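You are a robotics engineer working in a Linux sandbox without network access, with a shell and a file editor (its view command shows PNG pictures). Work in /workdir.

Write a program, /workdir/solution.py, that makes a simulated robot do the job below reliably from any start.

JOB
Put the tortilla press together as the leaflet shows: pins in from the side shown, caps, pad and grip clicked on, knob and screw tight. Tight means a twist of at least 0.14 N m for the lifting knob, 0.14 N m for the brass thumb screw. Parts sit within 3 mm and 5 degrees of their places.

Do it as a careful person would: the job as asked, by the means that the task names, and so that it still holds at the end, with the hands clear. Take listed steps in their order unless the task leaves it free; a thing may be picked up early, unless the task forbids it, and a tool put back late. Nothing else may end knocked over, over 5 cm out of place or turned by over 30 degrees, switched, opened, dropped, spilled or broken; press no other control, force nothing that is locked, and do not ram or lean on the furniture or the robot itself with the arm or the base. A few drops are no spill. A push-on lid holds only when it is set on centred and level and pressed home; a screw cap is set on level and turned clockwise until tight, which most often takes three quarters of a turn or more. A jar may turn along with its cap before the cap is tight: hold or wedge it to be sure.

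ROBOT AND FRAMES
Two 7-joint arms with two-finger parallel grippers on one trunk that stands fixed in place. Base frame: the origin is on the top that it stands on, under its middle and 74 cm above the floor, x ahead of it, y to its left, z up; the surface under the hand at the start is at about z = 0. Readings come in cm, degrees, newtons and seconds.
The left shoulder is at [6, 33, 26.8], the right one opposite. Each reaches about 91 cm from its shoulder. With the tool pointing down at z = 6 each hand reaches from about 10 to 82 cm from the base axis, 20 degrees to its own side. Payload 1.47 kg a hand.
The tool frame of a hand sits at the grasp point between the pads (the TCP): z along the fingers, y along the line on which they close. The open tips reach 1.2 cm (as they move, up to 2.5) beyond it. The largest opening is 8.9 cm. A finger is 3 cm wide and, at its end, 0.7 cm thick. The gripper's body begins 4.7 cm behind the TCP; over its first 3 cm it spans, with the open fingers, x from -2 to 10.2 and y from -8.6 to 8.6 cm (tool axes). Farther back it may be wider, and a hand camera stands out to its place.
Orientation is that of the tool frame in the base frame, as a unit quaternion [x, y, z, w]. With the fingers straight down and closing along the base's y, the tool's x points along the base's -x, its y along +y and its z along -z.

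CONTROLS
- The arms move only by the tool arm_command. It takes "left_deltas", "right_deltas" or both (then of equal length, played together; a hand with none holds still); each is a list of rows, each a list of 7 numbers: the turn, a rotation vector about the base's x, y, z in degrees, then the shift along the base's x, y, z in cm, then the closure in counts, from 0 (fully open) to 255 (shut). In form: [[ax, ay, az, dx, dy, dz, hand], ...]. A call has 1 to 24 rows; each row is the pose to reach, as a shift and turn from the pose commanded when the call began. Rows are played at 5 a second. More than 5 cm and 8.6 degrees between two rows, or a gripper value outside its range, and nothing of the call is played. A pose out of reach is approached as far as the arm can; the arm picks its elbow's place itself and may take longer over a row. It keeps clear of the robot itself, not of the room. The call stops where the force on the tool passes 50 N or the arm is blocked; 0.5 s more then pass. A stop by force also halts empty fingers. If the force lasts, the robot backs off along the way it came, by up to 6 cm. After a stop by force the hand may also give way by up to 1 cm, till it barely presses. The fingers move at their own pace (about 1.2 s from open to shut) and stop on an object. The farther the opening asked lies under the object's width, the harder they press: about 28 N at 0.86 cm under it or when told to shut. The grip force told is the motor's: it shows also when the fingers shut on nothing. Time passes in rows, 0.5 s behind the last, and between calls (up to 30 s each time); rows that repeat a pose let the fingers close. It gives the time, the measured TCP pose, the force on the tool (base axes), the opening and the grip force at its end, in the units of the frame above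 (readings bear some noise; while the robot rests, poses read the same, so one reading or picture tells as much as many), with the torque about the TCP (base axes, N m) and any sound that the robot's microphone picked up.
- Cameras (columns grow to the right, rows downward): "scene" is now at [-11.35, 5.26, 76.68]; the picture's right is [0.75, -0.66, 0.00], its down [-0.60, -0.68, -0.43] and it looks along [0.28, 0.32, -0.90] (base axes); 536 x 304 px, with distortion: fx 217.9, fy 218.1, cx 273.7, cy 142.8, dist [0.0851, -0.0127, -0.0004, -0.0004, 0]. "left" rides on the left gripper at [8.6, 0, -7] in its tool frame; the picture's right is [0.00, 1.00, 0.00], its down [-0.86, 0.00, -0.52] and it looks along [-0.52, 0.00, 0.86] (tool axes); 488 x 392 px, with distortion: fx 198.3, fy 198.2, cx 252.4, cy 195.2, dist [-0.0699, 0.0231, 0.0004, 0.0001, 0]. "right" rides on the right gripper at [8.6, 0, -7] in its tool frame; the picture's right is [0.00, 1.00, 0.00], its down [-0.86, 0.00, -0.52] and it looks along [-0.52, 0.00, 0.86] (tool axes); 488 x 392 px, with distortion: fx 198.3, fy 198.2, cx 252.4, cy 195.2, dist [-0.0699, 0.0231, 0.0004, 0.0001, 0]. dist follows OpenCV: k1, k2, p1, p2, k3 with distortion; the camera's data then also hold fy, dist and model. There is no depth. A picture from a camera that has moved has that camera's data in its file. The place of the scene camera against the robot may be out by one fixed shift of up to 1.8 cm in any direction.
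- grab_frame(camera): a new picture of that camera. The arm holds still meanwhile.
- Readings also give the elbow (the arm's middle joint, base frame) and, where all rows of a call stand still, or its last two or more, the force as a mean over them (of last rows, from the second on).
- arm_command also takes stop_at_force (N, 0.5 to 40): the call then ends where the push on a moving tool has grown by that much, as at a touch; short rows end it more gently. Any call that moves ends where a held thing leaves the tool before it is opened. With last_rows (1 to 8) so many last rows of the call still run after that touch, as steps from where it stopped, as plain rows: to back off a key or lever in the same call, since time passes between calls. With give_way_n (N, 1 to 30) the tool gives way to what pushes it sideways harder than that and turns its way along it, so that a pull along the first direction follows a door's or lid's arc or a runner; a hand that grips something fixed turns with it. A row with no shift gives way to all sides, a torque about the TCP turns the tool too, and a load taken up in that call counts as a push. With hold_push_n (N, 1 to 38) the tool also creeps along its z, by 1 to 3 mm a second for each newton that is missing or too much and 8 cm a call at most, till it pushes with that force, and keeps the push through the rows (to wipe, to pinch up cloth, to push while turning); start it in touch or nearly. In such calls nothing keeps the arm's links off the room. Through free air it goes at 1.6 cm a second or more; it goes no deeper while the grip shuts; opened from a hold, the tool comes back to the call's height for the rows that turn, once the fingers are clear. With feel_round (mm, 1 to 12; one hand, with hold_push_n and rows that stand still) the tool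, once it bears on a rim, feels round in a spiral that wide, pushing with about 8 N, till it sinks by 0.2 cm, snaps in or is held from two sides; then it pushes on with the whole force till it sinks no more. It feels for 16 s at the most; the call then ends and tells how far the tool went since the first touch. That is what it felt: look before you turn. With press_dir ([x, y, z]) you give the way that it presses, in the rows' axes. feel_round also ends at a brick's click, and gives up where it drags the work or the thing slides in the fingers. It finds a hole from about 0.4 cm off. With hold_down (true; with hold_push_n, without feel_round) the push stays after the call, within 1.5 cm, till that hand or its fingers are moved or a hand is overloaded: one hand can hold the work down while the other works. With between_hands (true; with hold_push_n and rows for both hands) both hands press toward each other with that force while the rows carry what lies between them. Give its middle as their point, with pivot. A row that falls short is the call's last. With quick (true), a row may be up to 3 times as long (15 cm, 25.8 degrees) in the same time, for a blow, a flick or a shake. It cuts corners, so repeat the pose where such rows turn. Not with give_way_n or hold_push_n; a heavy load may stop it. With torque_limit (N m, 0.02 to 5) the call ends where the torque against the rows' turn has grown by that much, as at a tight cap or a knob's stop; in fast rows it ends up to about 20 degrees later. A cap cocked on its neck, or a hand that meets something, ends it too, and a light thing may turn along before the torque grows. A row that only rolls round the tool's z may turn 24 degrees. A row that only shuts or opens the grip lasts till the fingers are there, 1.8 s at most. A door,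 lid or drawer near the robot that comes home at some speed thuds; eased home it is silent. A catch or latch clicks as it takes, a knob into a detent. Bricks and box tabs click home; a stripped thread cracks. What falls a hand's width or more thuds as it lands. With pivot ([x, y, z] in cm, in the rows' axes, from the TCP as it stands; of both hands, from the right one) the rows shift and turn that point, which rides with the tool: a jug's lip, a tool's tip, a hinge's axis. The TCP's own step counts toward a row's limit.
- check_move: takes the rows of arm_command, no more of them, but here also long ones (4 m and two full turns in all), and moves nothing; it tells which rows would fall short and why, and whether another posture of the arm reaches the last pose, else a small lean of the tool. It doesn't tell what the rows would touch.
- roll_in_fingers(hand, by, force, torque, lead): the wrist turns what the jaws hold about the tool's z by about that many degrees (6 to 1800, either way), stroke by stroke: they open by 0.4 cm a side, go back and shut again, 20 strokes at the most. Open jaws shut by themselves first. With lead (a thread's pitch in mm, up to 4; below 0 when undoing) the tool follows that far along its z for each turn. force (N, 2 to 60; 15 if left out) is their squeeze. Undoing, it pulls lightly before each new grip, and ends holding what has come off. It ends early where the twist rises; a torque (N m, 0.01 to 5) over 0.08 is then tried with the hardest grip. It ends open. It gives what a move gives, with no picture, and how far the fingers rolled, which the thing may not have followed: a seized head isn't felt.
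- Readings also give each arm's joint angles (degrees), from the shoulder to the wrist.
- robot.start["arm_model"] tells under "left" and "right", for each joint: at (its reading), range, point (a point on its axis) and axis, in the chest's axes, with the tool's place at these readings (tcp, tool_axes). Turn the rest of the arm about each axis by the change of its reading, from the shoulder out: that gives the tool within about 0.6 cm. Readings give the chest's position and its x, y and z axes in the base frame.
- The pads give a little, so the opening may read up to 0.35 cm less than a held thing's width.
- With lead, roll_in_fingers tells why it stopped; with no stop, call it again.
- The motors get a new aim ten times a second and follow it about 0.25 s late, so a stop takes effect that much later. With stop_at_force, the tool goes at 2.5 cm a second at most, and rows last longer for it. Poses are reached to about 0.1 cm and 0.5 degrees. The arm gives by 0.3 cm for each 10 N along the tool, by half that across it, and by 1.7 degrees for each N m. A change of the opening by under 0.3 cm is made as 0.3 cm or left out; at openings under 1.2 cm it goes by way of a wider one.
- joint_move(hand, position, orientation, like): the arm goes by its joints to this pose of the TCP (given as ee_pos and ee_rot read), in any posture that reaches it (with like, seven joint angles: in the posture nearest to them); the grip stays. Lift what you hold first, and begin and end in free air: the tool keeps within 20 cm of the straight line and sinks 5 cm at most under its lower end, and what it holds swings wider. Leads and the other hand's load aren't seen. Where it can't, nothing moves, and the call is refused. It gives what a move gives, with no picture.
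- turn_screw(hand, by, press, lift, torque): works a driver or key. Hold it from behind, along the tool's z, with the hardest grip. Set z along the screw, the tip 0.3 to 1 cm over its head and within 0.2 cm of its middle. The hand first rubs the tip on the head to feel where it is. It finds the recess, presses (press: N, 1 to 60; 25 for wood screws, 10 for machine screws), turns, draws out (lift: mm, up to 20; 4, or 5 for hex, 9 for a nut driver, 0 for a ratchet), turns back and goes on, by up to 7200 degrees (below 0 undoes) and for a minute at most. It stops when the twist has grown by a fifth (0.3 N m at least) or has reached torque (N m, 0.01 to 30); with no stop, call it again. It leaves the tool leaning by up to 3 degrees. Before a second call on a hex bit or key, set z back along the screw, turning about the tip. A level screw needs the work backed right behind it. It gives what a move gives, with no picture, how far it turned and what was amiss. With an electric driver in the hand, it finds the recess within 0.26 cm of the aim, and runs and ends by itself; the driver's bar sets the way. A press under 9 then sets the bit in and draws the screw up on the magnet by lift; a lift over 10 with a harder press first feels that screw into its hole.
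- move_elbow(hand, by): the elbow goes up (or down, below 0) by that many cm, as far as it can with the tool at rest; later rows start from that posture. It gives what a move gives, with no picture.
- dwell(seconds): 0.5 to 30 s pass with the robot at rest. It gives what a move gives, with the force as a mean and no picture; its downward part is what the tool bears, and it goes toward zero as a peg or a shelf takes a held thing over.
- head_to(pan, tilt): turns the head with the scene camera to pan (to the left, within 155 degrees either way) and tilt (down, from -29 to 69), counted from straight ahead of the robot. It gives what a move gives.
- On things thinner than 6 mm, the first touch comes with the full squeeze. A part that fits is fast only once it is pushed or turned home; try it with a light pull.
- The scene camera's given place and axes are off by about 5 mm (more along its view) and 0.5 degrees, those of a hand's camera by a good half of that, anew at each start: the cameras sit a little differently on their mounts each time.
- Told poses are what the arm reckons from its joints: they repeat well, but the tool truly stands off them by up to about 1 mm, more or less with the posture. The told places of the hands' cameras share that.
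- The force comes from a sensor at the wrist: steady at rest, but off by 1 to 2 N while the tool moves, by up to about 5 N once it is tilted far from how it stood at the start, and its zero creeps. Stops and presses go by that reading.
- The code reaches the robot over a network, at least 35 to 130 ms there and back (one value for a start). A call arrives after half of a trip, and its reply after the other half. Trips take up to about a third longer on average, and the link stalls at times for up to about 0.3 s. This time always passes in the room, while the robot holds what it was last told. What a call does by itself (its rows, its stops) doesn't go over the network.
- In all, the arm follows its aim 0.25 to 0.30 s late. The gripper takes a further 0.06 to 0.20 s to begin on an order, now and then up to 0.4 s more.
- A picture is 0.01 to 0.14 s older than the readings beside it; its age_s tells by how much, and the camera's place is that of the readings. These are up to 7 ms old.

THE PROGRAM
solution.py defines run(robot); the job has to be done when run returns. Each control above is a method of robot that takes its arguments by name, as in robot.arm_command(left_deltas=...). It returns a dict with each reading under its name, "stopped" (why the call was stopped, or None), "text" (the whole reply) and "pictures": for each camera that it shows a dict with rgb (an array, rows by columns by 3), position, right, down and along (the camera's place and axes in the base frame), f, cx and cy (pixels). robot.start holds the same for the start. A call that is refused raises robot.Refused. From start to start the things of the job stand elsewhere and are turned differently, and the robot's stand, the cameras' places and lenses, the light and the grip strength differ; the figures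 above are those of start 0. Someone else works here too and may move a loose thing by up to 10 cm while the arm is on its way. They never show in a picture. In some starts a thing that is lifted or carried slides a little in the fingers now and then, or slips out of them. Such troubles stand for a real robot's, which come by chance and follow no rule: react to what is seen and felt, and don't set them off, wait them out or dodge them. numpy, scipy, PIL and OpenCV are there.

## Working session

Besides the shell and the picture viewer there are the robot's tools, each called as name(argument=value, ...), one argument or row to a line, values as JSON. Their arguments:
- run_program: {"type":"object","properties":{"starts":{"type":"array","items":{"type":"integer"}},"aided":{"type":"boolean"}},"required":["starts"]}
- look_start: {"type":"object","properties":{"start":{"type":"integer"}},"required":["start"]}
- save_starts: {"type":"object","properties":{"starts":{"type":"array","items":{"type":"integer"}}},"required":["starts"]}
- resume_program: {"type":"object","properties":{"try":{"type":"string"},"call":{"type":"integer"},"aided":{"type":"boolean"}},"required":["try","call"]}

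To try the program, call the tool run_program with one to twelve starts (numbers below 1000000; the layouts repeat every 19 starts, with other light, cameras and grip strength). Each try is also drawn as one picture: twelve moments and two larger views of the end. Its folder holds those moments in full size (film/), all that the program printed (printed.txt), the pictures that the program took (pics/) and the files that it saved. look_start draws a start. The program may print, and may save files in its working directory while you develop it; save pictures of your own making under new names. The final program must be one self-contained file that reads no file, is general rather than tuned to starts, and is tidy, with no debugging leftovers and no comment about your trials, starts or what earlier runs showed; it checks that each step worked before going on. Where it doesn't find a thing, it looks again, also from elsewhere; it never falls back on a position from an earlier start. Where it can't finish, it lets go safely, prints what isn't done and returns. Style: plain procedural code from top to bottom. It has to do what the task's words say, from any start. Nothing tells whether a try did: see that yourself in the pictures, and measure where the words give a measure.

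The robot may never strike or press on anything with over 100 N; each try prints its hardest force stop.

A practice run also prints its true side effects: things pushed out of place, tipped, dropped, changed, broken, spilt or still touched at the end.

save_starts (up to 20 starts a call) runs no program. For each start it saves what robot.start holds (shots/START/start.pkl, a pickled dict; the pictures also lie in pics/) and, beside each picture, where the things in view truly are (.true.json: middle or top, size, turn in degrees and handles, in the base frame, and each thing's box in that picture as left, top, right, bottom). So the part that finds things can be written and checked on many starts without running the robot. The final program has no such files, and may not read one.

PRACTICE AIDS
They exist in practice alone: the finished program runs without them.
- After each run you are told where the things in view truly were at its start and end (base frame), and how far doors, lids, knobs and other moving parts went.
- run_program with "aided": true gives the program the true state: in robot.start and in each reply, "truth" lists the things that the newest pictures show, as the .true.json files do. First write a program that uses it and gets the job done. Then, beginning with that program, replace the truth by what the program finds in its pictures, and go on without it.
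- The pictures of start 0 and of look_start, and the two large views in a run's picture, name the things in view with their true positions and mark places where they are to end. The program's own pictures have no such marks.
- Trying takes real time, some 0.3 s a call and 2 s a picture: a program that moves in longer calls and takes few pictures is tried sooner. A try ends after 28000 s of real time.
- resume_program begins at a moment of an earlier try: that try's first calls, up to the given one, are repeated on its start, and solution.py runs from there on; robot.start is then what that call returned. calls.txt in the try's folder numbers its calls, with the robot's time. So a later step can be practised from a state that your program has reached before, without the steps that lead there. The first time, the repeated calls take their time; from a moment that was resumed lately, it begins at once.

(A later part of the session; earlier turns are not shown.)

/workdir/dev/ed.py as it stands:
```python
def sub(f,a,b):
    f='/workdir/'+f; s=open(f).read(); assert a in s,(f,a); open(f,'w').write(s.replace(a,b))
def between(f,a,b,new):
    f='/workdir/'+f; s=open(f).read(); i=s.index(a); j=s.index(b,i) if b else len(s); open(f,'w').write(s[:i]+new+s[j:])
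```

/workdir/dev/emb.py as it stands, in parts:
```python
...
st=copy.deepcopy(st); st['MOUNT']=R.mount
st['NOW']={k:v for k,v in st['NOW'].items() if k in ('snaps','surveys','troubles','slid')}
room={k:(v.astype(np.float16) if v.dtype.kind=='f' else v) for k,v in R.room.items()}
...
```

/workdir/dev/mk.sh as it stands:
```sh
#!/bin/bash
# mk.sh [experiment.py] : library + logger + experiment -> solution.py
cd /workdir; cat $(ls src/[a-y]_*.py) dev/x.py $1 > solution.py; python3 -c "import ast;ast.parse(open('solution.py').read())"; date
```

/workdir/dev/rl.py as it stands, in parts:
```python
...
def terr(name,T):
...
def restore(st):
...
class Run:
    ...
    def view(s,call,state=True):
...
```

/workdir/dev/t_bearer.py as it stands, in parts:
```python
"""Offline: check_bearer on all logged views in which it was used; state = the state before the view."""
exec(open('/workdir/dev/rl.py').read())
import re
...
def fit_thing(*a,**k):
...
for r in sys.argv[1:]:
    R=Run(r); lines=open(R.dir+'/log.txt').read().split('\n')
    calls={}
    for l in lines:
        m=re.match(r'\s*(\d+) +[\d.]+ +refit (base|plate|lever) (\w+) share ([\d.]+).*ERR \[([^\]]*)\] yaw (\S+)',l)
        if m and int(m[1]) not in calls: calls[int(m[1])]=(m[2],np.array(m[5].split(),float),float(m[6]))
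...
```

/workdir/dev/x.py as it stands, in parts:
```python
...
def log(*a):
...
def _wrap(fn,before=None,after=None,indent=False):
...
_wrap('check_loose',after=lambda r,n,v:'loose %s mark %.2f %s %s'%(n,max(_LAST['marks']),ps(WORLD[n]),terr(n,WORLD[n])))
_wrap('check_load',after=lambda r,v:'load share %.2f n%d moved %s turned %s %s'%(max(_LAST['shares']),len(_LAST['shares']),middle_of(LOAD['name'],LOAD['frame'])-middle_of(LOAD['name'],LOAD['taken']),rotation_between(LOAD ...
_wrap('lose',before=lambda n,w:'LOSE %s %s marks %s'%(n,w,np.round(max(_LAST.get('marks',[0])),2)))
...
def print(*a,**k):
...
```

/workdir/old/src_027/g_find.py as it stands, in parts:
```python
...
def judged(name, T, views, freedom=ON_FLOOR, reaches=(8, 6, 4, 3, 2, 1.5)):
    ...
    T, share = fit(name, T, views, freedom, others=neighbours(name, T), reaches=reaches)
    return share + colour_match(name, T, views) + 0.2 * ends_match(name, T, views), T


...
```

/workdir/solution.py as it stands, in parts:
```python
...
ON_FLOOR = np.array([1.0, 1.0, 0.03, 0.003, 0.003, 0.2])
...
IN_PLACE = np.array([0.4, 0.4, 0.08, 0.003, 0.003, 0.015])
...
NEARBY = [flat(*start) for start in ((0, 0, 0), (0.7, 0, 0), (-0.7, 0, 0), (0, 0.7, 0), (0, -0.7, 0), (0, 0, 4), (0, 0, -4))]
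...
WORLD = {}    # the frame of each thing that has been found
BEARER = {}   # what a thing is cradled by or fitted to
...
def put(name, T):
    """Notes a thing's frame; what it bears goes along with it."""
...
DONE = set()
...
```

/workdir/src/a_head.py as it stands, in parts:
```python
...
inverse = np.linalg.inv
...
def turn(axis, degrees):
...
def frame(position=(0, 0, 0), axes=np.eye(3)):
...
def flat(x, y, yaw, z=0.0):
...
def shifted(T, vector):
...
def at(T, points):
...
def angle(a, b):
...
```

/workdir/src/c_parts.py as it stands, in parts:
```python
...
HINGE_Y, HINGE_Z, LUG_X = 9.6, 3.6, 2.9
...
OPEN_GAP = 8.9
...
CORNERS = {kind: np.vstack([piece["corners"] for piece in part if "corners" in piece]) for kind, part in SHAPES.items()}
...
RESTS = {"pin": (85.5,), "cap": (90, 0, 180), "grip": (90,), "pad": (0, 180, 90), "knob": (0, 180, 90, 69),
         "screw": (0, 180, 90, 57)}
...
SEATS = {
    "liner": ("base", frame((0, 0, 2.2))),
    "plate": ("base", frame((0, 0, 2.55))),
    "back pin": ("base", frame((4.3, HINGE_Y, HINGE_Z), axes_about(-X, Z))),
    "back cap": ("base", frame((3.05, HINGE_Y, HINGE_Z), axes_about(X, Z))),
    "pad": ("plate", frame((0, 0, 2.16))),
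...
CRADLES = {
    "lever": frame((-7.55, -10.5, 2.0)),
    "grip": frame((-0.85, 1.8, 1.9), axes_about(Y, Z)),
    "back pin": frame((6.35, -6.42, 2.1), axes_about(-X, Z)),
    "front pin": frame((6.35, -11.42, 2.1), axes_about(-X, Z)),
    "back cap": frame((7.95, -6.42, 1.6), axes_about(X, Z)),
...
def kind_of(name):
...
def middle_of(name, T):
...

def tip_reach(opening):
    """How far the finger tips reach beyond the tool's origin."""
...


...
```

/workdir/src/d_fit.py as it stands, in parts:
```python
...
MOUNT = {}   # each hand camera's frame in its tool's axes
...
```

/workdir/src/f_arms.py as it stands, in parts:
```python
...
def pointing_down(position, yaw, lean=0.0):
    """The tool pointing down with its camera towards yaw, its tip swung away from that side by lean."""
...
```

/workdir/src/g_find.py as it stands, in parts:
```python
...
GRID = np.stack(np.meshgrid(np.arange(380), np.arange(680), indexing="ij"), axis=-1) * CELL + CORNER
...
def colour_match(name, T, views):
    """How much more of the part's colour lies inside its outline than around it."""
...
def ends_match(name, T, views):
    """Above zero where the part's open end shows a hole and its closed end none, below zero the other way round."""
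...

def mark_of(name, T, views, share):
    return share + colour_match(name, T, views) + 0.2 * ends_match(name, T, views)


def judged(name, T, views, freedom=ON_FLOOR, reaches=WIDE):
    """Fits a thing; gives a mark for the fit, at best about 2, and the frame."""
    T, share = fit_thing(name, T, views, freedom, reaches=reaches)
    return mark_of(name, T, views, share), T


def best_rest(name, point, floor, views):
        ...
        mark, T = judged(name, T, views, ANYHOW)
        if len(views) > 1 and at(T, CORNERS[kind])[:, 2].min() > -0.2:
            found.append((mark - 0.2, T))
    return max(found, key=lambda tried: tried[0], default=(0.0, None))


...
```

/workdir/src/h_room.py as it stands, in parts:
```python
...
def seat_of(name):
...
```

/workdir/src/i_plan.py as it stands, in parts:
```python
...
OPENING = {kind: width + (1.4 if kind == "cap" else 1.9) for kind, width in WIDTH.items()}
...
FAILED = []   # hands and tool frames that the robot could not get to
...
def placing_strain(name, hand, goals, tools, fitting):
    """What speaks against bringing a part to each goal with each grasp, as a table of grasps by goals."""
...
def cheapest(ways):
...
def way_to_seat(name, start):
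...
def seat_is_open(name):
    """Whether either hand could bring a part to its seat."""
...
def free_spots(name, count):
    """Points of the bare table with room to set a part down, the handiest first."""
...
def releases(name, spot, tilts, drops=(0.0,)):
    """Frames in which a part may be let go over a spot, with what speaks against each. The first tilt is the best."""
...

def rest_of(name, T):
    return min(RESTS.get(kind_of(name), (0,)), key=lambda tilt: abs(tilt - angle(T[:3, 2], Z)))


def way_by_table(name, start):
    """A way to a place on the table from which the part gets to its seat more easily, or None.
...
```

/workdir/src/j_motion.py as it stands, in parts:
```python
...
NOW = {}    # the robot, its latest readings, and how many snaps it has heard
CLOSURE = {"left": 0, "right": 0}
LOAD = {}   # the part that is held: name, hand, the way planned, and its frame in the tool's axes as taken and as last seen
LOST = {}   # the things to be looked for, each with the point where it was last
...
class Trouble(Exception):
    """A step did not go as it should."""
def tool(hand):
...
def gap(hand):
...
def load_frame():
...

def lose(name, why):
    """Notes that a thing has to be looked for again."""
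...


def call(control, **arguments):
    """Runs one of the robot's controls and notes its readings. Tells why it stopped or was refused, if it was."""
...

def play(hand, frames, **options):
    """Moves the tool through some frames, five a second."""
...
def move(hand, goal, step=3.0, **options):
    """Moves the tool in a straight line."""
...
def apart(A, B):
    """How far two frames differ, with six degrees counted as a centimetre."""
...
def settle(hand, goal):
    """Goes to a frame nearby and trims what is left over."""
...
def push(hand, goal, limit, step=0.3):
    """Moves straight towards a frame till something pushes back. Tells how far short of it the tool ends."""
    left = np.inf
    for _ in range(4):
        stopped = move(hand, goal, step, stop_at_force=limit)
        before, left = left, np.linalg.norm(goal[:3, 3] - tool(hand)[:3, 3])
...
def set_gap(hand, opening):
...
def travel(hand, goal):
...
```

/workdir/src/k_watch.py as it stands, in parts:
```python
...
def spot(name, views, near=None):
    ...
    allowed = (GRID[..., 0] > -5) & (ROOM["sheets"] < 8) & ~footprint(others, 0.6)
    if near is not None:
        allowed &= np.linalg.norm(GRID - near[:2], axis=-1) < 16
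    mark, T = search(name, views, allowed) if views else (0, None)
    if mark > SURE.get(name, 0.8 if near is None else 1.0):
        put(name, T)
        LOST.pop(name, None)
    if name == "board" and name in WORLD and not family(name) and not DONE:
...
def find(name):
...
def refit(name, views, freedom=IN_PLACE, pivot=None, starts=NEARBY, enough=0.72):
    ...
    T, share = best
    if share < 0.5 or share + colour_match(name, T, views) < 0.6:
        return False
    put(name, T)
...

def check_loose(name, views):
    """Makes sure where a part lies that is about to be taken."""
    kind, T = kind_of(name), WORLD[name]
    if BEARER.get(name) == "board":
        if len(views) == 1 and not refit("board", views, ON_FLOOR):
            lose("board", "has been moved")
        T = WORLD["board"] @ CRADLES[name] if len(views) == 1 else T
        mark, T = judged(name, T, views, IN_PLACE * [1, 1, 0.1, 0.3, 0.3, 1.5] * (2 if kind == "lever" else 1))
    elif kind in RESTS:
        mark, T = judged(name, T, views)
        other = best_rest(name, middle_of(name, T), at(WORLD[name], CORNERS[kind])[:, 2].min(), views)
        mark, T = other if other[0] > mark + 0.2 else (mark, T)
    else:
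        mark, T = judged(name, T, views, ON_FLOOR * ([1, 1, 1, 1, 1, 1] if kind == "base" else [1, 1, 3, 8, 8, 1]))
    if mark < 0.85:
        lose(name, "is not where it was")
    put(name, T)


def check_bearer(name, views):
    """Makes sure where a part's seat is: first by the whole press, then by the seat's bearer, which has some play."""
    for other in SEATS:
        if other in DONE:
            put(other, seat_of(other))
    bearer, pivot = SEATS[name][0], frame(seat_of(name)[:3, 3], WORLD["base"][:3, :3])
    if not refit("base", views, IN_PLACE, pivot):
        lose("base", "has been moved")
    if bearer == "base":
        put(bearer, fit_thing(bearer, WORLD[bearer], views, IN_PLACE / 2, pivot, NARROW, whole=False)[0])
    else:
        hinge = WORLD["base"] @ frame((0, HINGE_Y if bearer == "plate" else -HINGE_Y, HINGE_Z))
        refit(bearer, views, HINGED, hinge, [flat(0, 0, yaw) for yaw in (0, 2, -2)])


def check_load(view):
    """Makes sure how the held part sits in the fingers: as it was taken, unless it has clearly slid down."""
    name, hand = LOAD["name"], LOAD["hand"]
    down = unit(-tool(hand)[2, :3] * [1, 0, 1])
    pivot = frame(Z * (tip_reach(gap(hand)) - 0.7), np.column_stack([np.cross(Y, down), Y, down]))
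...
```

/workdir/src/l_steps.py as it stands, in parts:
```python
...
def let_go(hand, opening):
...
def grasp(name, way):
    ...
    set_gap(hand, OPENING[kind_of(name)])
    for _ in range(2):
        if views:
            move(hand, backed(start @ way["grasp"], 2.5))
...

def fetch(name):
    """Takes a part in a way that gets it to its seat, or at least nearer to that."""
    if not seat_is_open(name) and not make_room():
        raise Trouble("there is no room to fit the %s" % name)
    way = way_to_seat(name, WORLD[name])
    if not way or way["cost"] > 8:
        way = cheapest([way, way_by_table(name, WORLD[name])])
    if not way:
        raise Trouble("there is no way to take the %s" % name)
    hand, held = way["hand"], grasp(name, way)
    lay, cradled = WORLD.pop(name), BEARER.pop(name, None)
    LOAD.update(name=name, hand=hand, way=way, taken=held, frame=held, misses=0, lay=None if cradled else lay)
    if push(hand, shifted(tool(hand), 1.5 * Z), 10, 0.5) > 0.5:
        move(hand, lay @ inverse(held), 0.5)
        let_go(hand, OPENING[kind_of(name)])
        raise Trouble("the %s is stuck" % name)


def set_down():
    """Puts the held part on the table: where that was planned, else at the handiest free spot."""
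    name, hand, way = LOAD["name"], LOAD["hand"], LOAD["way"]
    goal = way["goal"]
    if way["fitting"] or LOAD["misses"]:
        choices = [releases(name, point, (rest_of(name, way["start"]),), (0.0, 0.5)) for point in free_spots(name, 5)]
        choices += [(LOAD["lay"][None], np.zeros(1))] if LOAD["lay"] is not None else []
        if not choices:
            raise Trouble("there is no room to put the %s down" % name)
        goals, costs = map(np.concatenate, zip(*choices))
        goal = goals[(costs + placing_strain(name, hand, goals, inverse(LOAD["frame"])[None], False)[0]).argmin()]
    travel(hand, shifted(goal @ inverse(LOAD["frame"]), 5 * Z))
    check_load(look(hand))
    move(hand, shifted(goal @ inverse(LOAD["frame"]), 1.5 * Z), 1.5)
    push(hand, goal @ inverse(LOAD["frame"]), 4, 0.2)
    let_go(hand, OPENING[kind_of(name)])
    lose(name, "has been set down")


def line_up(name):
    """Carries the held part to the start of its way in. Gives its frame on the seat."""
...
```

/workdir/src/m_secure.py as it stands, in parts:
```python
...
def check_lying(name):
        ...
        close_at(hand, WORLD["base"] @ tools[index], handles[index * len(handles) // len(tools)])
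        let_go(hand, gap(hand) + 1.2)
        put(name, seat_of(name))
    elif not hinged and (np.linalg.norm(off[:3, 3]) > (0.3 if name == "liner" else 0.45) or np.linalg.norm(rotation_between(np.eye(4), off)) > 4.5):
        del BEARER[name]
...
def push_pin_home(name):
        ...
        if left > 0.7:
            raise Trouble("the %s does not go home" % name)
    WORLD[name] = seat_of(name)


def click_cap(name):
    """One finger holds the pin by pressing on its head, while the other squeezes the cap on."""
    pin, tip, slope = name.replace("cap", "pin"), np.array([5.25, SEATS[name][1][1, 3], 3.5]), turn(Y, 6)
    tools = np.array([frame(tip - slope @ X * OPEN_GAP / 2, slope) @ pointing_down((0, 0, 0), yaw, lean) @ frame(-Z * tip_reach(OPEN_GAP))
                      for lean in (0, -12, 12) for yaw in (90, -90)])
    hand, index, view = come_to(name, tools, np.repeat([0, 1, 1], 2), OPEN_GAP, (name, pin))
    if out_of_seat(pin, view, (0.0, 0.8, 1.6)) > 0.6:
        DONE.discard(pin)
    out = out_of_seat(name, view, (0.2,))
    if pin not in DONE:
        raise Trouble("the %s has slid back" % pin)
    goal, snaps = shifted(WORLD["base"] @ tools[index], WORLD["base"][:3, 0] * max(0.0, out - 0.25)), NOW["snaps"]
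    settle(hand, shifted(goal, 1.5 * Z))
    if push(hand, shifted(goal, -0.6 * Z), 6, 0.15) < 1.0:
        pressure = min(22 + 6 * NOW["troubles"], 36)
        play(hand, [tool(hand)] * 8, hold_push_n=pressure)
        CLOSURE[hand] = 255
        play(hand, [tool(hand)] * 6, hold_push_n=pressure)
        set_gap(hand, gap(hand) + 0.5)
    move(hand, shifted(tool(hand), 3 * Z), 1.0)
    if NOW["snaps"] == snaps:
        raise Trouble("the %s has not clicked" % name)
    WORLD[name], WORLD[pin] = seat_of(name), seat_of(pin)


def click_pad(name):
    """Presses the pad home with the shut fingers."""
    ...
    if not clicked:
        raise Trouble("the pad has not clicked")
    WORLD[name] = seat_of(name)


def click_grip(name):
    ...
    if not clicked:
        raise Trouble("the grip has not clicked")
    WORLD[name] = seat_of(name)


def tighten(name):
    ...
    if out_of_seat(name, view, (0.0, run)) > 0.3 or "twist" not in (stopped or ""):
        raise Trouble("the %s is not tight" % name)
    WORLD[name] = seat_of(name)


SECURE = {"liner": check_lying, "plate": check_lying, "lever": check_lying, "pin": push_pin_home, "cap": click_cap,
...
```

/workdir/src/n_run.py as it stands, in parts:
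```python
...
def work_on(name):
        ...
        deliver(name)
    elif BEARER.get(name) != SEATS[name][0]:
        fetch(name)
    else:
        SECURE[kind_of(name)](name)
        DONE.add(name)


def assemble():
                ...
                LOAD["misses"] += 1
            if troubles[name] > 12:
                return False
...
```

View /workdir/v/a.png

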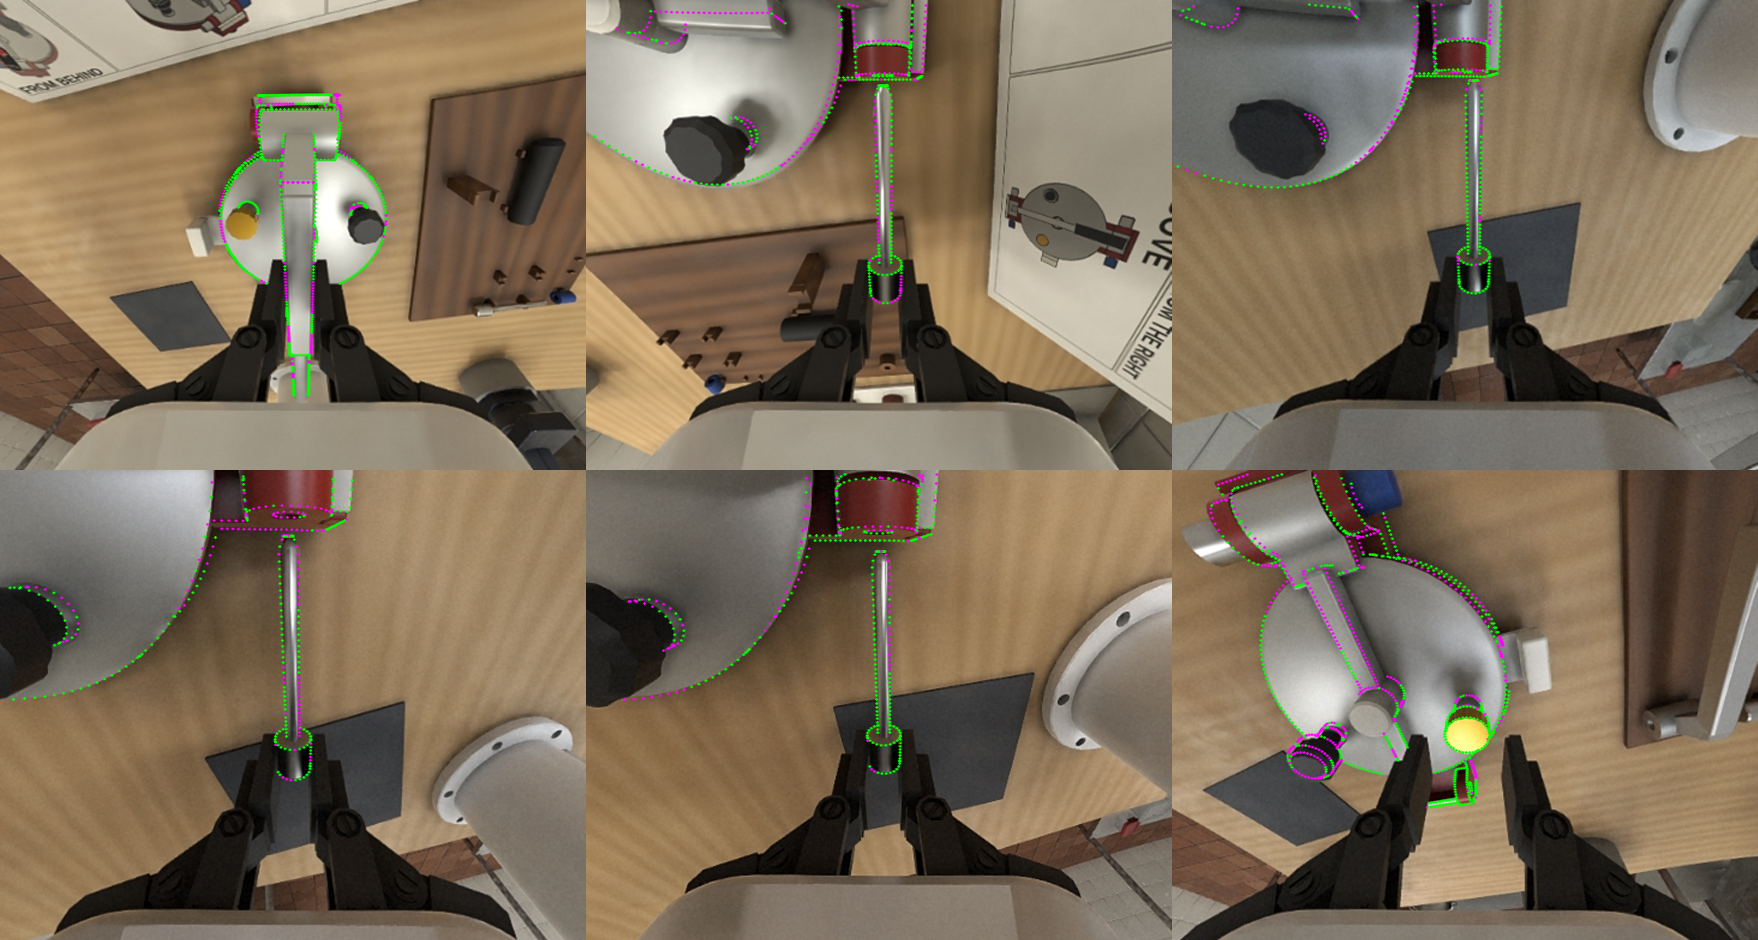

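```bash
cd /workdir && cat > /tmp/a.py <<'E'
exec(open('/workdir/dev/rl.py').read())
import re
rng=np.random.default_rng(0); rows=[]
for r in sys.argv[1:]:
    R=Run(r); lines=open(R.dir+'/log.txt').read().split('\n'); calls=[]
    for l in lines:
        m=re.match(r'\s*(\d+) +[\d.]+ +refit (base|plate|lever) ',l)
        if m and int(m[1]) not in calls: calls.append(int(m[1]))
    for c in calls[::2]:
        name=[n for cc,n,st in R.states if cc<c][-1]
        v=R.view(c)
        for o in SEATS:
            if o in DONE: put(o,seat_of(o))
        B=WORLD['base']; d=rng.uniform(1.5,7); a=rng.uniform(0,6.3)
        put('base',shifted(B,[d*np.cos(a),d*np.sin(a),0])@flat(0,0,rng.normal()*5))
        pivot=frame(seat_of(name)[:3,3],WORLD['base'][:3,:3])
        T,s=max((fit_thing('base',WORLD['base']@st,[v],IN_PLACE,pivot) for st in NEARBY),key=lambda x:x[1])
        e=np.linalg.norm(at(T,SEATS[name][1][:3,3])-at(B,SEATS[name][1][:3,3]))
        print(r,c,name,'d %.1f err %.1f share %.2f col %.2f'%(d,e,s,colour_match('base',T,[v])))
E
(python3 /tmp/a.py 027_start0 027_start7 > /tmp/o1 & python3 /tmp/a.py 027_start6 027_start9 >/tmp/o2; wait); cat /tmp/o1 /tmp/o2 | awk '{print $(NF-2), $0}' | sort -rn | head -16; cat /tmp/o1 /tmp/o2 | wc -l
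```

```text
0.40 027_start6 50 liner d 1.6 err 1.1 share 0.40 col 0.27
0.39 027_start0 50 liner d 1.6 err 1.1 share 0.39 col 0.29
0.34 027_start6 38 liner d 5.0 err 5.1 share 0.34 col 0.10
0.33 027_start0 309 lever d 2.0 err 2.7 share 0.33 col -0.01
0.32 027_start9 327 lever d 1.6 err 0.6 share 0.32 col 0.00
0.32 027_start7 344 grip d 2.2 err 1.4 share 0.32 col 0.02
0.32 027_start6 83 back pin d 6.6 err 7.6 share 0.32 col 0.00
0.31 027_start7 52 liner d 3.9 err 3.4 share 0.31 col 0.42
0.31 027_start7 261 lever d 1.6 err 0.3 share 0.31 col -0.00
0.30 027_start7 218 screw d 3.0 err 3.4 share 0.30 col -0.02
0.29 027_start0 432 lever d 2.6 err 2.2 share 0.29 col 0.09
0.28 027_start0 199 knob d 4.9 err 4.8 share 0.28 col -0.02
0.27 027_start9 42 liner d 2.6 err 2.6 share 0.27 col 0.31
0.26 027_start9 414 front cap d 2.2 err 1.3 share 0.26 col -0.03
0.26 027_start7 373 lever d 3.1 err 3.2 share 0.26 col 0.03
0.26 027_start0 151 pad d 2.2 err 1.6 share 0.26 col 0.05
89
```

```bash
cd /workdir && cat > /tmp/p.py <<'E'
exec(open('/workdir/dev/ed.py').read())
sub('src/k_watch.py','''    if share < 0.5 or share + colour_match(name, T, views) < 0.6:
        return False''','''    if share < 0.43 or name != "base" and share + min(colour_match(name, T, views), 0.25) < 0.7:
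        return False''')
between('src/k_watch.py','def check_bearer','def check_load','''def check_bearer(name, views):
    """Makes sure where a part's seat is: first by the whole press, then by the seat's bearer, which may have some play."""
    for other in SEATS:
        if other in DONE:
            put(other, seat_of(other))
    bearer, before = SEATS[name][0], WORLD["base"]
    pivot = frame(seat_of(name)[:3, 3], before[:3, :3])
    if not refit("base", views, IN_PLACE, pivot):
        lose("base", "has been moved")
    if bearer == "base":
        put("base", fit_thing("base", WORLD["base"], views, IN_PLACE / 2, pivot, NARROW, whole=False)[0])
    else:
        if apart(before, WORLD["base"]) < 0.7:
            put("base", before)
        hinge = WORLD["base"] @ frame((0, HINGE_Y if bearer == "plate" else -HINGE_Y, HINGE_Z))
        refit(bearer, views, HINGED, hinge, [flat(0, 0, yaw) for yaw in (0, 2, -2)])


''')
between('src/k_watch.py','def check_loose','def check_bearer','''def check_loose(name, views):
    """Makes sure where a part lies that is about to be taken."""
    kind, T = kind_of(name), WORLD[name]
    if BEARER.get(name) == "board":
        if len(views) == 1 and not refit("board", views, ON_FLOOR):
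            lose("board", "has been moved")
        T = WORLD["board"] @ CRADLES[name] if len(views) == 1 else T
        freedom = IN_PLACE * [1, 1, 0.1, 0.3, 0.3, 1.5] * (2 if kind == "lever" else 1)
    else:
        freedom = ON_FLOOR * ([1, 1, 3, 8, 8, 1] if kind in ("liner", "plate", "lever") else 1)
    T = fit_thing(name, T, views, freedom)[0]
    if judged(name, T, views[-1:], freedom / 100, NARROW[-1:])[0] < 0.8:
        lose(name, "is not where it was")
    put(name, T)


''')
E
python3 /tmp/p.py; cat > dev/t_search.py <<'E'
"""Offline: search for the round loose parts in the first survey and in the three-view finds."""
exec(open('/workdir/dev/rl.py').read())
import re
for r in sys.argv[1:]:
    R=Run(r); lines=open(R.dir+'/log.txt').read().split('\n'); cs=sorted(R.views)
    for l in lines:
        m=re.match(r'\s*(\d+) +[\d.]+ +search (.*) mark ([\d.]+) (.*)',l)
        if not m or kind_of(m[2]) not in RESTS: continue
        c,name=int(m[1]),m[2]; prev=[x for x in cs if x<=c]
        far=R.views[prev[-1]]['tool'][2,3]>30
        use=prev[-6:] if far else prev[-3:]
        views=[R.view(x) for x in use]
        truth=[t for x in use for t in R.views[x]['state']['NOW']['truth']]
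        if c<40:
            st=[s for s in R.states if s[0]>=c][0][2]; restore(st); MOUNT.update(R.mount); WORLD.pop(name,None)
        NOW['truth']=truth
        near=None if far else LOST.get(name)
        LOST[name]=near; WORLD.pop(name,None)
        _s=search; got=[]
        def search(*a):
            got.append(_s(*a)); return got[-1]
        t0=time.time(); spot(name,views,near); search=_s
        mk,T=got[-1]
        print(r[4:],c,name,'far' if far else 'near','%.2f'%mk,terr(name,T),'| old',m[3],m[4][m[4].find('ERR'):][:40],'%.1fs'%(time.time()-t0))
E
(python3 dev/t_search.py 027_start0 027_start4 027_start5 027_start1 >/tmp/o1 2>&1 & python3 dev/t_search.py 027_start6 027_start7 027_start9 027_start11 >/tmp/o2 2>&1; wait); cat /tmp/o1 /tmp/o2 | sed -E 's/  +/ /g'
```

```text
start0 25 pad far 1.79 ERR [-0.17 -0.02 -0.02] tilt 0/0 | old 1.81 ERR [-0.18 -0.02 -0.02] tilt 0/0 cpu 1.0 1.4s
start0 25 knob far 1.32 ERR [-0.11 0.01 -0.07] tilt 180/180 | old 1.32 ERR [-0.12 0.01 -0.07] tilt 180/180 cpu 3.0s
start0 25 screw far 1.74 ERR [-0.14 -0.02 0.01] tilt 0/0 | old 1.74 ERR [-0.14 -0.02 0.01] tilt 0/0 cpu 2.3 2.9s
start0 185 knob near 1.20 ERR [-0.01 0.16 -0.04] tilt 69/69 | old 1.20 ERR [-0.01 0.16 -0.04] tilt 69/69 1.1s
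start4 23 pad far 2.26 ERR [-0.01 0.07 -0.01] tilt 0/0 | old 2.25 ERR [-0.01 0.07 -0.01] tilt 0/0 cpu 1.1 1.5s
start4 23 knob far 1.35 ERR [-0.01 -0.02 -0.02] tilt 0/0 | old 1.36 ERR [-0.01 -0.02 -0.02] tilt 0/0 cpu 2.6 3.0s
start4 23 screw far 2.06 ERR [-0.02 0.02 -0.01] tilt 0/0 | old 2.07 ERR [-0.02 0.02 -0.01] tilt 0/0 cpu 2.1 2.4s
start4 410 grip near 1.17 ERR [ 0.09 -0.06 0.22] tilt 115/115 | old 0.55 ERR [ 5.31 16.02 -1.42] tilt 90/115 cpu 4.6s
start4 430 grip far 1.17 ERR [ 0.09 -0.14 0.16] tilt 116/115 | old 0.83 ERR [ -2.41 -74.64 -1.41] tilt 90/115 c 4.8s
start4 440 grip near 0.57 ERR [ -3.82 -74.59 -0.51] tilt 96/115 | old 0.36 ERR [ -3.85 -74.42 -1.41] tilt 90/115 c 4.7s
start4 461 grip far 1.14 ERR [ 0.13 -0.1 0.25] tilt 116/115 | old 0.85 ERR [-0.4 -0.76 -1.39] tilt 90/115 cpu 4.8s
start5 23 pad far 1.86 ERR [-0.27 -0.04 -0.01] tilt 0/0 | old 1.86 ERR [-0.27 -0.04 -0.01] tilt 0/0 1.4s
start5 23 knob far 1.50 ERR [-0.09 -0.08 -0.04] tilt 0/0 | old 1.51 ERR [-0.09 -0.08 -0.04] tilt 0/0 cpu 2.6 3.1s
start5 23 screw far 1.81 ERR [-0.09 -0.12 0. ] tilt 0/0 | old 1.81 ERR [-0.09 -0.12 0. ] tilt 0/0 cpu 2.5 2.9s
start5 309 front pin near 1.03 ERR [ 0.01 -0.03 0.34] tilt 90/94 | old 0.97 ERR [ 0.01 -0.11 0.02] tilt 86/94 cpu 3 5.0s
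start5 329 front pin far 0.66 ERR [ 8.94 -32.22 -2.9 ] tilt 86/90 | old 0.65 ERR [-10.14 -32.16 -2.9 ] tilt 86/90 cp 4.8s
start5 335 front pin near 1.05 ERR [ 0.01 -0.03 0.35] tilt 90/94 | old 1.01 ERR [ 0.02 -0.12 0.03] tilt 85/94 cpu 3 5.0s
start5 375 front pin near 1.13 ERR [-0.11 -0.06 0.06] tilt 86/94 | old 1.15 ERR [-0.1 -0.05 0.07] tilt 86/94 cpu 3 5.1s
start5 412 front pin near 1.03 ERR [-0.04 -0.05 0.3 ] tilt 91/94 | old 1.01 ERR [-0.03 -0.08 0.04] tilt 86/94 cpu 3 4.8s
start5 452 front pin near 1.10 ERR [ 0.02 -0.07 0.3 ] tilt 89/94 | old 1.02 ERR [ 0.02 -0.12 0.04] tilt 85/94 cpu 3 4.8s
start5 579 grip near 1.60 ERR [ 0.13 -0.09 0.04] tilt 90/90 | old 1.60 ERR [ 0.13 -0.09 0.05] tilt 90/90 cpu 3 4.8s
start5 612 grip near 1.68 ERR [-0.03 -0.1 0.16] tilt 90/90 | old 1.68 ERR [-0.03 -0.1 0.16] tilt 90/90 cpu 3 4.9s
start5 651 grip near 1.67 ERR [-0.07 -0.24 0.13] tilt 90/90 | old 1.66 ERR [-0.07 -0.23 0.13] tilt 90/90 cpu 3 4.6s
start1 23 pad far 2.02 ERR [ 0.01 -0.09 -0.01] tilt 0/0 | old 2.01 ERR [ 0.01 -0.09 -0.01] tilt 0/0 1.4s
start1 23 knob far 1.46 ERR [ 0.03 -0.04 -0.04] tilt 0/0 | old 1.46 ERR [ 0.03 -0.04 -0.03] tilt 0/0 cpu 2.2 2.8s
start1 23 screw far 2.03 ERR [ 0.07 -0.01 0. ] tilt 0/0 | old 2.03 ERR [ 0.07 -0.01 0. ] tilt 0/0 cpu 2.0 2.7s
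start1 198 back cap near 1.59 ERR [0.01 0.08 0.01] tilt 180/180 | old 1.59 ERR [0.01 0.08 0.02] tilt 180/180 0.8s
start1 221 back cap near 1.96 ERR [0.08 0. 0.01] tilt 90/90 | old 1.95 ERR [0.09 0.01 0.03] tilt 90/90 0.7s
start1 248 back cap near 1.65 ERR [-0.05 0.05 0.04] tilt 180/180 | old 1.65 ERR [-0.05 0.05 0.04] tilt 180/180 0.8s
start1 274 back cap near 1.97 ERR [0.07 0. 0.03] tilt 90/90 | old 1.98 ERR [0.07 0. 0.02] tilt 90/90 0.7s
start1 307 back cap near 1.97 ERR [-0.04 0.03 0.02] tilt 90/90 | old 1.98 ERR [-0.04 0.03 0.02] tilt 90/90 0.9s
start1 335 back cap near 1.85 ERR [0.01 0.04 0.03] tilt 0/0 | old 1.85 ERR [0.01 0.04 0.02] tilt 0/0 0.8s
start1 370 back cap near 1.85 ERR [-0.01 -0.01 -0. ] tilt 90/90 | old 1.86 ERR [-0.01 -0.01 -0.01] tilt 90/90 0.7s
start6 23 pad far 1.86 ERR [-0.18 0.06 -0.02] tilt 180/180 | old 1.86 ERR [-0.18 0.06 -0.03] tilt 180/180 cpu 1.7s
start6 23 knob far 1.55 ERR [-0.14 -0.06 -0.05] tilt 0/0 | old 1.53 ERR [-0.14 -0.06 -0.05] tilt 0/0 cpu 2.1 2.8s
start6 23 screw far 1.96 ERR [-0.11 -0.04 0.01] tilt 0/0 | old 1.96 ERR [-0.11 -0.04 0.01] tilt 0/0 cpu 2.0 2.8s
start6 147 pad near 1.63 ERR [-0.06 -0.02 -0.01] tilt 90/90 | old 1.63 ERR [-0.06 -0.02 -0.01] tilt 90/90 0.9s
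start6 173 pad near 2.06 ERR [ 0.03 0.01 -0.03] tilt 0/0 | old 2.04 ERR [ 0.03 0.01 -0.03] tilt 0/0 cpu 1.2 1.9s
start7 25 pad far 2.06 ERR [ 0.13 0.13 -0.01] tilt 0/0 | old 2.06 ERR [ 0.13 0.13 -0.01] tilt 0/0 cpu 1.1 1.5s
start7 25 knob far 1.50 ERR [ 0.09 0.18 -0.06] tilt 0/0 | old 1.51 ERR [ 0.09 0.18 -0.06] tilt 0/0 cpu 2.3 2.6s
start7 25 screw far 1.90 ERR [ 0.14 0.18 -0.02] tilt 0/0 | old 1.90 ERR [ 0.14 0.18 -0.02] tilt 0/0 cpu 2.2 2.9s
start9 29 pad far 2.09 ERR [ 0.01 0.16 -0.02] tilt 0/0 | old 2.09 ERR [ 0.01 0.16 -0.02] tilt 0/0 1.5s
start9 29 knob far 1.57 ERR [ 0.05 0.07 -0.05] tilt 0/0 | old 1.57 ERR [ 0.06 0.06 -0.05] tilt 0/0 cpu 1.3 1.9s
start9 29 screw far 2.11 ERR [-0.01 0.11 -0. ] tilt 0/0 | old 2.10 ERR [-0.01 0.11 -0. ] tilt 0/0 cpu 1.7 2.6s
start9 191 pad near 2.08 ERR [-0.09 -0.05 -0. ] tilt 0/0 | old 2.09 ERR [-0.09 -0.05 -0. ] tilt 0/0 cpu 1.1 1.9s
start9 401 front cap near 1.95 ERR [ 0.05 -0.05 -0.02] tilt 90/90 | old 1.95 ERR [ 0.04 -0.05 -0.03] tilt 90/90 0.9s
start9 429 front cap near 1.62 ERR [-0.08 0.04 -0.01] tilt 90/90 | old 1.61 ERR [-0.08 0.04 -0.01] tilt 90/90 0.9s
start11 29 pad far 1.86 ERR [-0.16 0.18 0.02] tilt 0/0 | old 1.87 ERR [-0.16 0.18 0.02] tilt 0/0 1.6s
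start11 29 knob far 1.47 ERR [-0.13 0.19 -0.07] tilt 0/0 | old 1.48 ERR [-0.12 0.18 -0.07] tilt 0/0 cpu 1.7 2.6s
start11 29 screw far 1.34 ERR [-0.19 0.28 0.03] tilt 90/90 | old 1.23 ERR [ 0.01 -0.45 -0.27] tilt 57/90 cpu 1 2.8s
start11 127 back pin near 1.04 ERR [ 0.08 0.03 -0.03] tilt 85/94 | old 1.05 ERR [ 0.07 0.03 -0.03] tilt 86/94 cpu 3 4.9s
start11 321 screw near 1.59 ERR [ 0.06 0.03 -0.03] tilt 180/180 | old 1.59 ERR [ 0.07 0.03 -0.02] tilt 180/180 1.1s
start11 349 screw near 1.14 ERR [0.11 0.02 0.01] tilt 57/57 | old 1.16 ERR [0.12 0.01 0.03] tilt 57/57 1.2s
start11 538 grip near 1.55 ERR [ 0.03 -0.02 -0.11] tilt 90/90 | old 1.56 ERR [ 0.03 -0.02 -0.11] tilt 90/90 cpu 2 4.1s
start11 580 grip near 1.63 ERR [ 0.05 0.03 -0.11] tilt 90/90 | old 1.63 ERR [ 0.05 0.03 -0.11] tilt 90/90 cpu 3 4.7s
start11 622 grip near 1.63 ERR [ 0.08 -0.05 -0.1 ] tilt 90/90 | old 1.63 ERR [ 0.08 -0.05 -0.1 ] tilt 90/90 cpu 3 4.6s
```

```bash
cd /workdir && cat > /tmp/p.py <<'E'
exec(open('/workdir/dev/ed.py').read())
sub('src/g_find.py','''        if len(views) > 1 and at(T, CORNERS[kind])[:, 2].min() > -0.2:
            found.append((mark - 0.2, T))''','''        lowest = at(T, CORNERS[kind])[:, 2].min()
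        if len(views) > 1 and lowest > -0.2 and (lowest > floor + 0.6 or abs(angle(T[:3, 2], Z) - rest_of(name, T)) > 9):
            found.append((mark - 0.2, T))''')
sub('src/g_find.py','''def mark_of(name, T, views, share):
    return share + colour_match(name, T, views) + 0.2 * ends_match(name, T, views)


''','')
sub('src/g_find.py','return mark_of(name, T, views, share), T','return share + colour_match(name, T, views) + 0.2 * ends_match(name, T, views), T')
sub('src/i_plan.py','''def rest_of(name, T):
    return min(RESTS.get(kind_of(name), (0,)), key=lambda tilt: abs(tilt - angle(T[:3, 2], Z)))


''','')
sub('src/c_parts.py','''def tip_reach(opening):''','''def rest_of(name, T):
    return min(RESTS.get(kind_of(name), (0,)), key=lambda tilt: abs(tilt - angle(T[:3, 2], Z)))


def tip_reach(opening):''')
sub('src/k_watch.py','''    if near is not None:
        allowed &= np.linalg.norm(GRID - near[:2], axis=-1) < 16
''','''    if near is not None:
        allowed &= np.linalg.norm(GRID - near[:2], axis=-1) < 16
    elif "board" in others or kind_of(name) not in ("base", "board") and "board" in WORLD:
        allowed &= GRID[..., 1] > WORLD["board"][1, 3] - 38
''')
sub('src/k_watch.py','''    elif "board" in others or kind_of(name) not in ("base", "board") and "board" in WORLD:''','''    elif name != "board" and "board" in WORLD:''')
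sub('src/k_watch.py','''    if mark > SURE.get(name, 0.8 if near is None else 1.0):
        put(name, T)
        LOST.pop(name, None)''','''    if mark > SURE.get(name, 0.85):
        put(name, T)
        LOST.pop(name, None)
        NOW["seen closely"] = near is not None and name''')
between('src/j_motion.py','def lose(','def call(','''def forget(name):
    """Notes that a thing has to be looked for again."""
    if LOAD.get("name") == name:
        LOST[name] = middle_of(name, load_frame())
        LOAD.clear()
    else:
        LOST[name] = middle_of(name, WORLD[name])
    if name not in ("base", "board"):
        WORLD.pop(name, None)
        BEARER.pop(name, None)


def lose(name, why):
    forget(name)
    raise Trouble("the %s %s" % (name, why))


''')
between('src/l_steps.py','def fetch(','def line_up','''def fetch(name):
    """Takes a part in a way that gets it to its seat, or at least nearer to that."""
    if not seat_is_open(name) and not make_room():
        raise Trouble("there is no room to fit the %s" % name)
    way = way_to_seat(name, WORLD[name])
    if not way or way["cost"] > 8:
        way = cheapest([way, way_by_table(name, WORLD[name])])
    if not way:
        raise Trouble("there is no way to take the %s" % name)
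    hand, held = way["hand"], grasp(name, way)
    del WORLD[name]
    LOAD.update(name=name, hand=hand, way=way, taken=held, frame=held, misses=0, lay=tool(hand) @ held, cradled=BEARER.pop(name, None))
    if push(hand, shifted(tool(hand), 1.5 * Z), 10, 0.5) > 0.5:
        move(hand, LOAD["lay"] @ inverse(held), 0.5)
        let_go(hand, OPENING[kind_of(name)])
        raise Trouble("the %s is stuck" % name)


def set_down():
    """Puts the held part on the table: where that was planned, else at the handiest free spot, else where it lay."""
    name, hand, way, grasped = LOAD["name"], LOAD["hand"], LOAD["way"], inverse(LOAD["taken"])
    goal = way["goal"]
    if way["fitting"] or LOAD["misses"]:
        choices = [(LOAD["lay"][None], np.array([50.0 if LOAD["cradled"] else 0.0]))]
        choices += [releases(name, point, (rest_of(name, way["start"]),), (0.0, 0.5)) for point in free_spots(name, 6)]
        goals, costs = map(np.concatenate, zip(*choices))
        costs += placing_strain(name, hand, goals, grasped[None], False)[0] + 0.03 * np.linalg.norm(goals[:, :3, 3] - tool(hand)[:3, 3], axis=1)
        goal = goals[costs.argmin()]
    travel(hand, shifted(goal @ grasped, 4.5 * Z))
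    push(hand, goal @ grasped, 4, 0.3)
    let_go(hand, OPENING[kind_of(name)])
    forget(name)


''')
between('src/m_secure.py','def click_cap(','def click_pad','''def click_cap(name):
    """One finger holds the pin by pressing on its head, while the other squeezes the cap on."""
    pin, tip = name.replace("cap", "pin"), frame((-3.2, SEATS[name][1][1, 3], 4.4), turn(Y, 3))
    tools = np.array([tip @ pointing_down(X * OPEN_GAP / 2, yaw, lean) @ frame(-Z * tip_reach(OPEN_GAP))
                      for lean in (0, -12, 12) for yaw in (90, -90)])
    hand, index, view = come_to(name, tools, np.repeat([0, 1, 1], 2), OPEN_GAP, (name, pin))
    DONE.discard(pin)
    out = out_of_seat(name, view, (0.2, 0.9))
    if out_of_seat(pin, view, (0.0, 0.8, 1.6)) > 0.45:
        raise Trouble("the %s has slid back" % pin)
    goal, snaps = shifted(WORLD["base"] @ tools[index], WORLD["base"][:3, 0] * max(0.0, out - 0.45)), NOW["snaps"]
    settle(hand, shifted(goal, 1.2 * Z))
    if push(hand, goal, 6, 0.2) < 0.8:
        pressure = (28, 30, 25)[NOW["troubles"] % 3]
        for force, closure in ((8, 0), (18, 0), (pressure, 0), (pressure, 255), (2, 255)):
            CLOSURE[hand] = closure
            play(hand, [tool(hand)] * 7, hold_push_n=force, press_dir=[0, 0, -1])
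        set_gap(hand, gap(hand) + 0.8)
    move(hand, shifted(tool(hand), 3 * Z), 1.0)
    if NOW["snaps"] == snaps:
        FAILED.append((hand, goal))
        raise Trouble("the %s has not clicked" % name)
    DONE.add(pin)


''')
sub('src/m_secure.py','''    for _ in range(2):
        stopped = stopped or call("roll''','''    for _ in range(4):
        stopped = stopped or call("roll''')
sub('src/m_secure.py','''        raise Trouble("the %s is not tight" % name)
    WORLD[name] = seat_of(name)
''','''        raise Trouble("the %s is not tight" % name)
    if name == "screw":
        DONE.discard("plate")
''')
sub('src/m_secure.py','''        raise Trouble("the pad has not clicked")
    WORLD[name] = seat_of(name)
''','''        raise Trouble("the pad has not clicked")
''')
sub('src/m_secure.py','''        raise Trouble("the grip has not clicked")
    WORLD[name] = seat_of(name)
''','''        raise Trouble("the grip has not clicked")
''')
sub('src/m_secure.py','''            raise Trouble("the %s does not go home" % name)
    WORLD[name] = seat_of(name)
''','''            raise Trouble("the %s does not go home" % name)
''')
sub('src/m_secure.py','''        let_go(hand, gap(hand) + 1.2)
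        put(name, seat_of(name))
''','''        let_go(hand, gap(hand) + 1.2)
''')
sub('src/n_run.py','''    elif BEARER.get(name) != SEATS[name][0]:
        fetch(name)
    else:
        SECURE[kind_of(name)](name)
        DONE.add(name)
''','''    elif name not in BEARER and kind_of(name) in RESTS and NOW["seen closely"] != name:
        forget(name)
    elif BEARER.get(name) != SEATS[name][0]:
        fetch(name)
    else:
        SECURE[kind_of(name)](name)
        put(name, seat_of(name))
        DONE.add(name)
''')
sub('src/n_run.py','troubles[name] > 12','troubles[name] > 15')
sub('dev/x.py',"_wrap('check_load',after=lambda r,v:'load share %.2f n%d","_wrap('check_load',after=lambda r,v:'load share %.2f n%d")
sub('dev/emb.py',"('snaps','surveys','troubles','slid')","('snaps','surveys','troubles','slid','seen closely')")
E
python3 /tmp/p.py; grep -n "fit(name\|fit(" src/*.py | cut -c1-140; sed -n 1,60p src/n_run.py
```

```text
src/e_fit.py:42:def fit(part, T, views, freedom, pivot, reaches, others=(), held=False):
src/g_find.py:152:    return fit(part, T, views, freedom, pivot, reaches, neighbours(name, T, riders))
src/g_find.py:170:            T, share = fit(shape_of(name), T, views, ON_FLOOR, frame(at(T, BULK[kind])), (8, 5, 3))
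src/k_watch.py:72:def refit(name, views, freedom=IN_PLACE, pivot=None, starts=NEARBY, enough=0.72):
src/k_watch.py:89:        if len(views) == 1 and not refit("board", views, ON_FLOOR):
src/k_watch.py:108:    if not refit("base", views, IN_PLACE, pivot):
src/k_watch.py:116:        refit(bearer, views, HINGED, hinge, [flat(0, 0, yaw) for yaw in (0, 2, -2)])
src/k_watch.py:125:    fits = [fit(shape_of(name), shifted(squashed @ LOAD["taken"], down * drop), [view], SLID if drop else AS_TAKEN, pivot
src/l_steps.py:68:        if not refit("base", [look(hand)], ON_FLOOR):
src/m_secure.py:33:    if not refit(name, [view], np.array([0.08, 0.08, 0.4, 0.02, 0.02, 0.001]), seat @ frame(MIDDLE[kind_of(name)]),
src/m_secure.py:60:    if not refit(name, [view], IN_PLACE * [1, 1, 2, 6, 3, 3]):
# ---------------------------------------------------------------- the job

def work_on(name):
    """Does the next thing that is needed to get a part home."""
    if LOAD and (LOAD["name"] != name or LOAD["misses"] > 2 or not LOAD["way"]["fitting"]):
        set_down()
    elif LOST:
        find(next(iter(LOST)))
    elif not NOW["slid"]:
        make_room()
        NOW["slid"] = True
    elif LOAD:
        deliver(name)
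    elif name not in BEARER and kind_of(name) in RESTS and NOW["seen closely"] != name:
        forget(name)
    elif BEARER.get(name) != SEATS[name][0]:
        fetch(name)
    else:
        SECURE[kind_of(name)](name)
        put(name, seat_of(name))
        DONE.add(name)


def assemble():
    """Works through the leaflet's steps that are not done. Tells whether all of them are done then."""
    troubles = dict.fromkeys(SEATS, 0)
    while len(DONE) < len(SEATS):
        name = next(name for name in SEATS if name not in DONE)
        try:
            work_on(name)
        except Trouble as trouble:
            print("%s: %s" % (name, trouble))
            troubles[name] += 1
            if LOAD:
                LOAD["misses"] += 1
            if troubles[name] > 15:
                return False
        NOW["troubles"] = troubles[name] if name not in DONE else 0
    return True


def clear_away():
    """Puts down what is still held and takes the hands clear."""
    for action in (lambda: LOAD and set_down(), lambda: LOAD and let_go(LOAD["hand"], OPEN_GAP), lambda: glide(BUSY[0], PARK[BUSY[0]])):
        try:
            action()
        except Trouble as trouble:
            print(trouble)


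def run(robot):
    NOW.update(robot.start, robot=robot, snaps=0, surveys=0, troubles=0, slid=False)
    LOST.update(dict.fromkeys(("base", "board", "liner", "plate", "pad", "knob", "screw")))
    if assemble():
        DONE.difference_update(("plate", "back pin", "lever", "front pin"))
        assemble()
    clear_away()
    missing = [name for name in SEATS if name not in DONE]
    print("Not done: " + ", ".join(missing) if missing else "The press is put together.")
```

```bash
cd /workdir && cat > /tmp/p.py <<'E'
exec(open('/workdir/dev/ed.py').read())
between('src/n_run.py','def assemble','def clear_away','''def assemble():
    """Works through the leaflet's steps that are not done. Tells whether all of them are done then."""
    rounds, troubles = dict.fromkeys(SEATS, 0), dict.fromkeys(SEATS, 0)
    while len(DONE) < len(SEATS):
        name = next(name for name in SEATS if name not in DONE)
        if rounds[name] > 70 or troubles[name] > 15:
            return False
        rounds[name] += 1
        NOW["troubles"] = troubles[name]
        try:
            work_on(name)
        except Trouble as trouble:
            print("%s: %s" % (name, trouble))
            troubles[name] += 1
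            if LOAD:
                LOAD["misses"] += 1
    return True


''')
sub('src/n_run.py','snaps=0, surveys=0, troubles=0, slid=False)','snaps=0, surveys=0, slid=False)')
sub('src/n_run.py','NOW["seen closely"] != name','NOW.get("seen closely") != name')
E
python3 /tmp/p.py; dev/mk.sh; python3 -m pyflakes solution.py 2>&1 | head
```

```text
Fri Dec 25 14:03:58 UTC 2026
python3.13: No module named pyflakes
```

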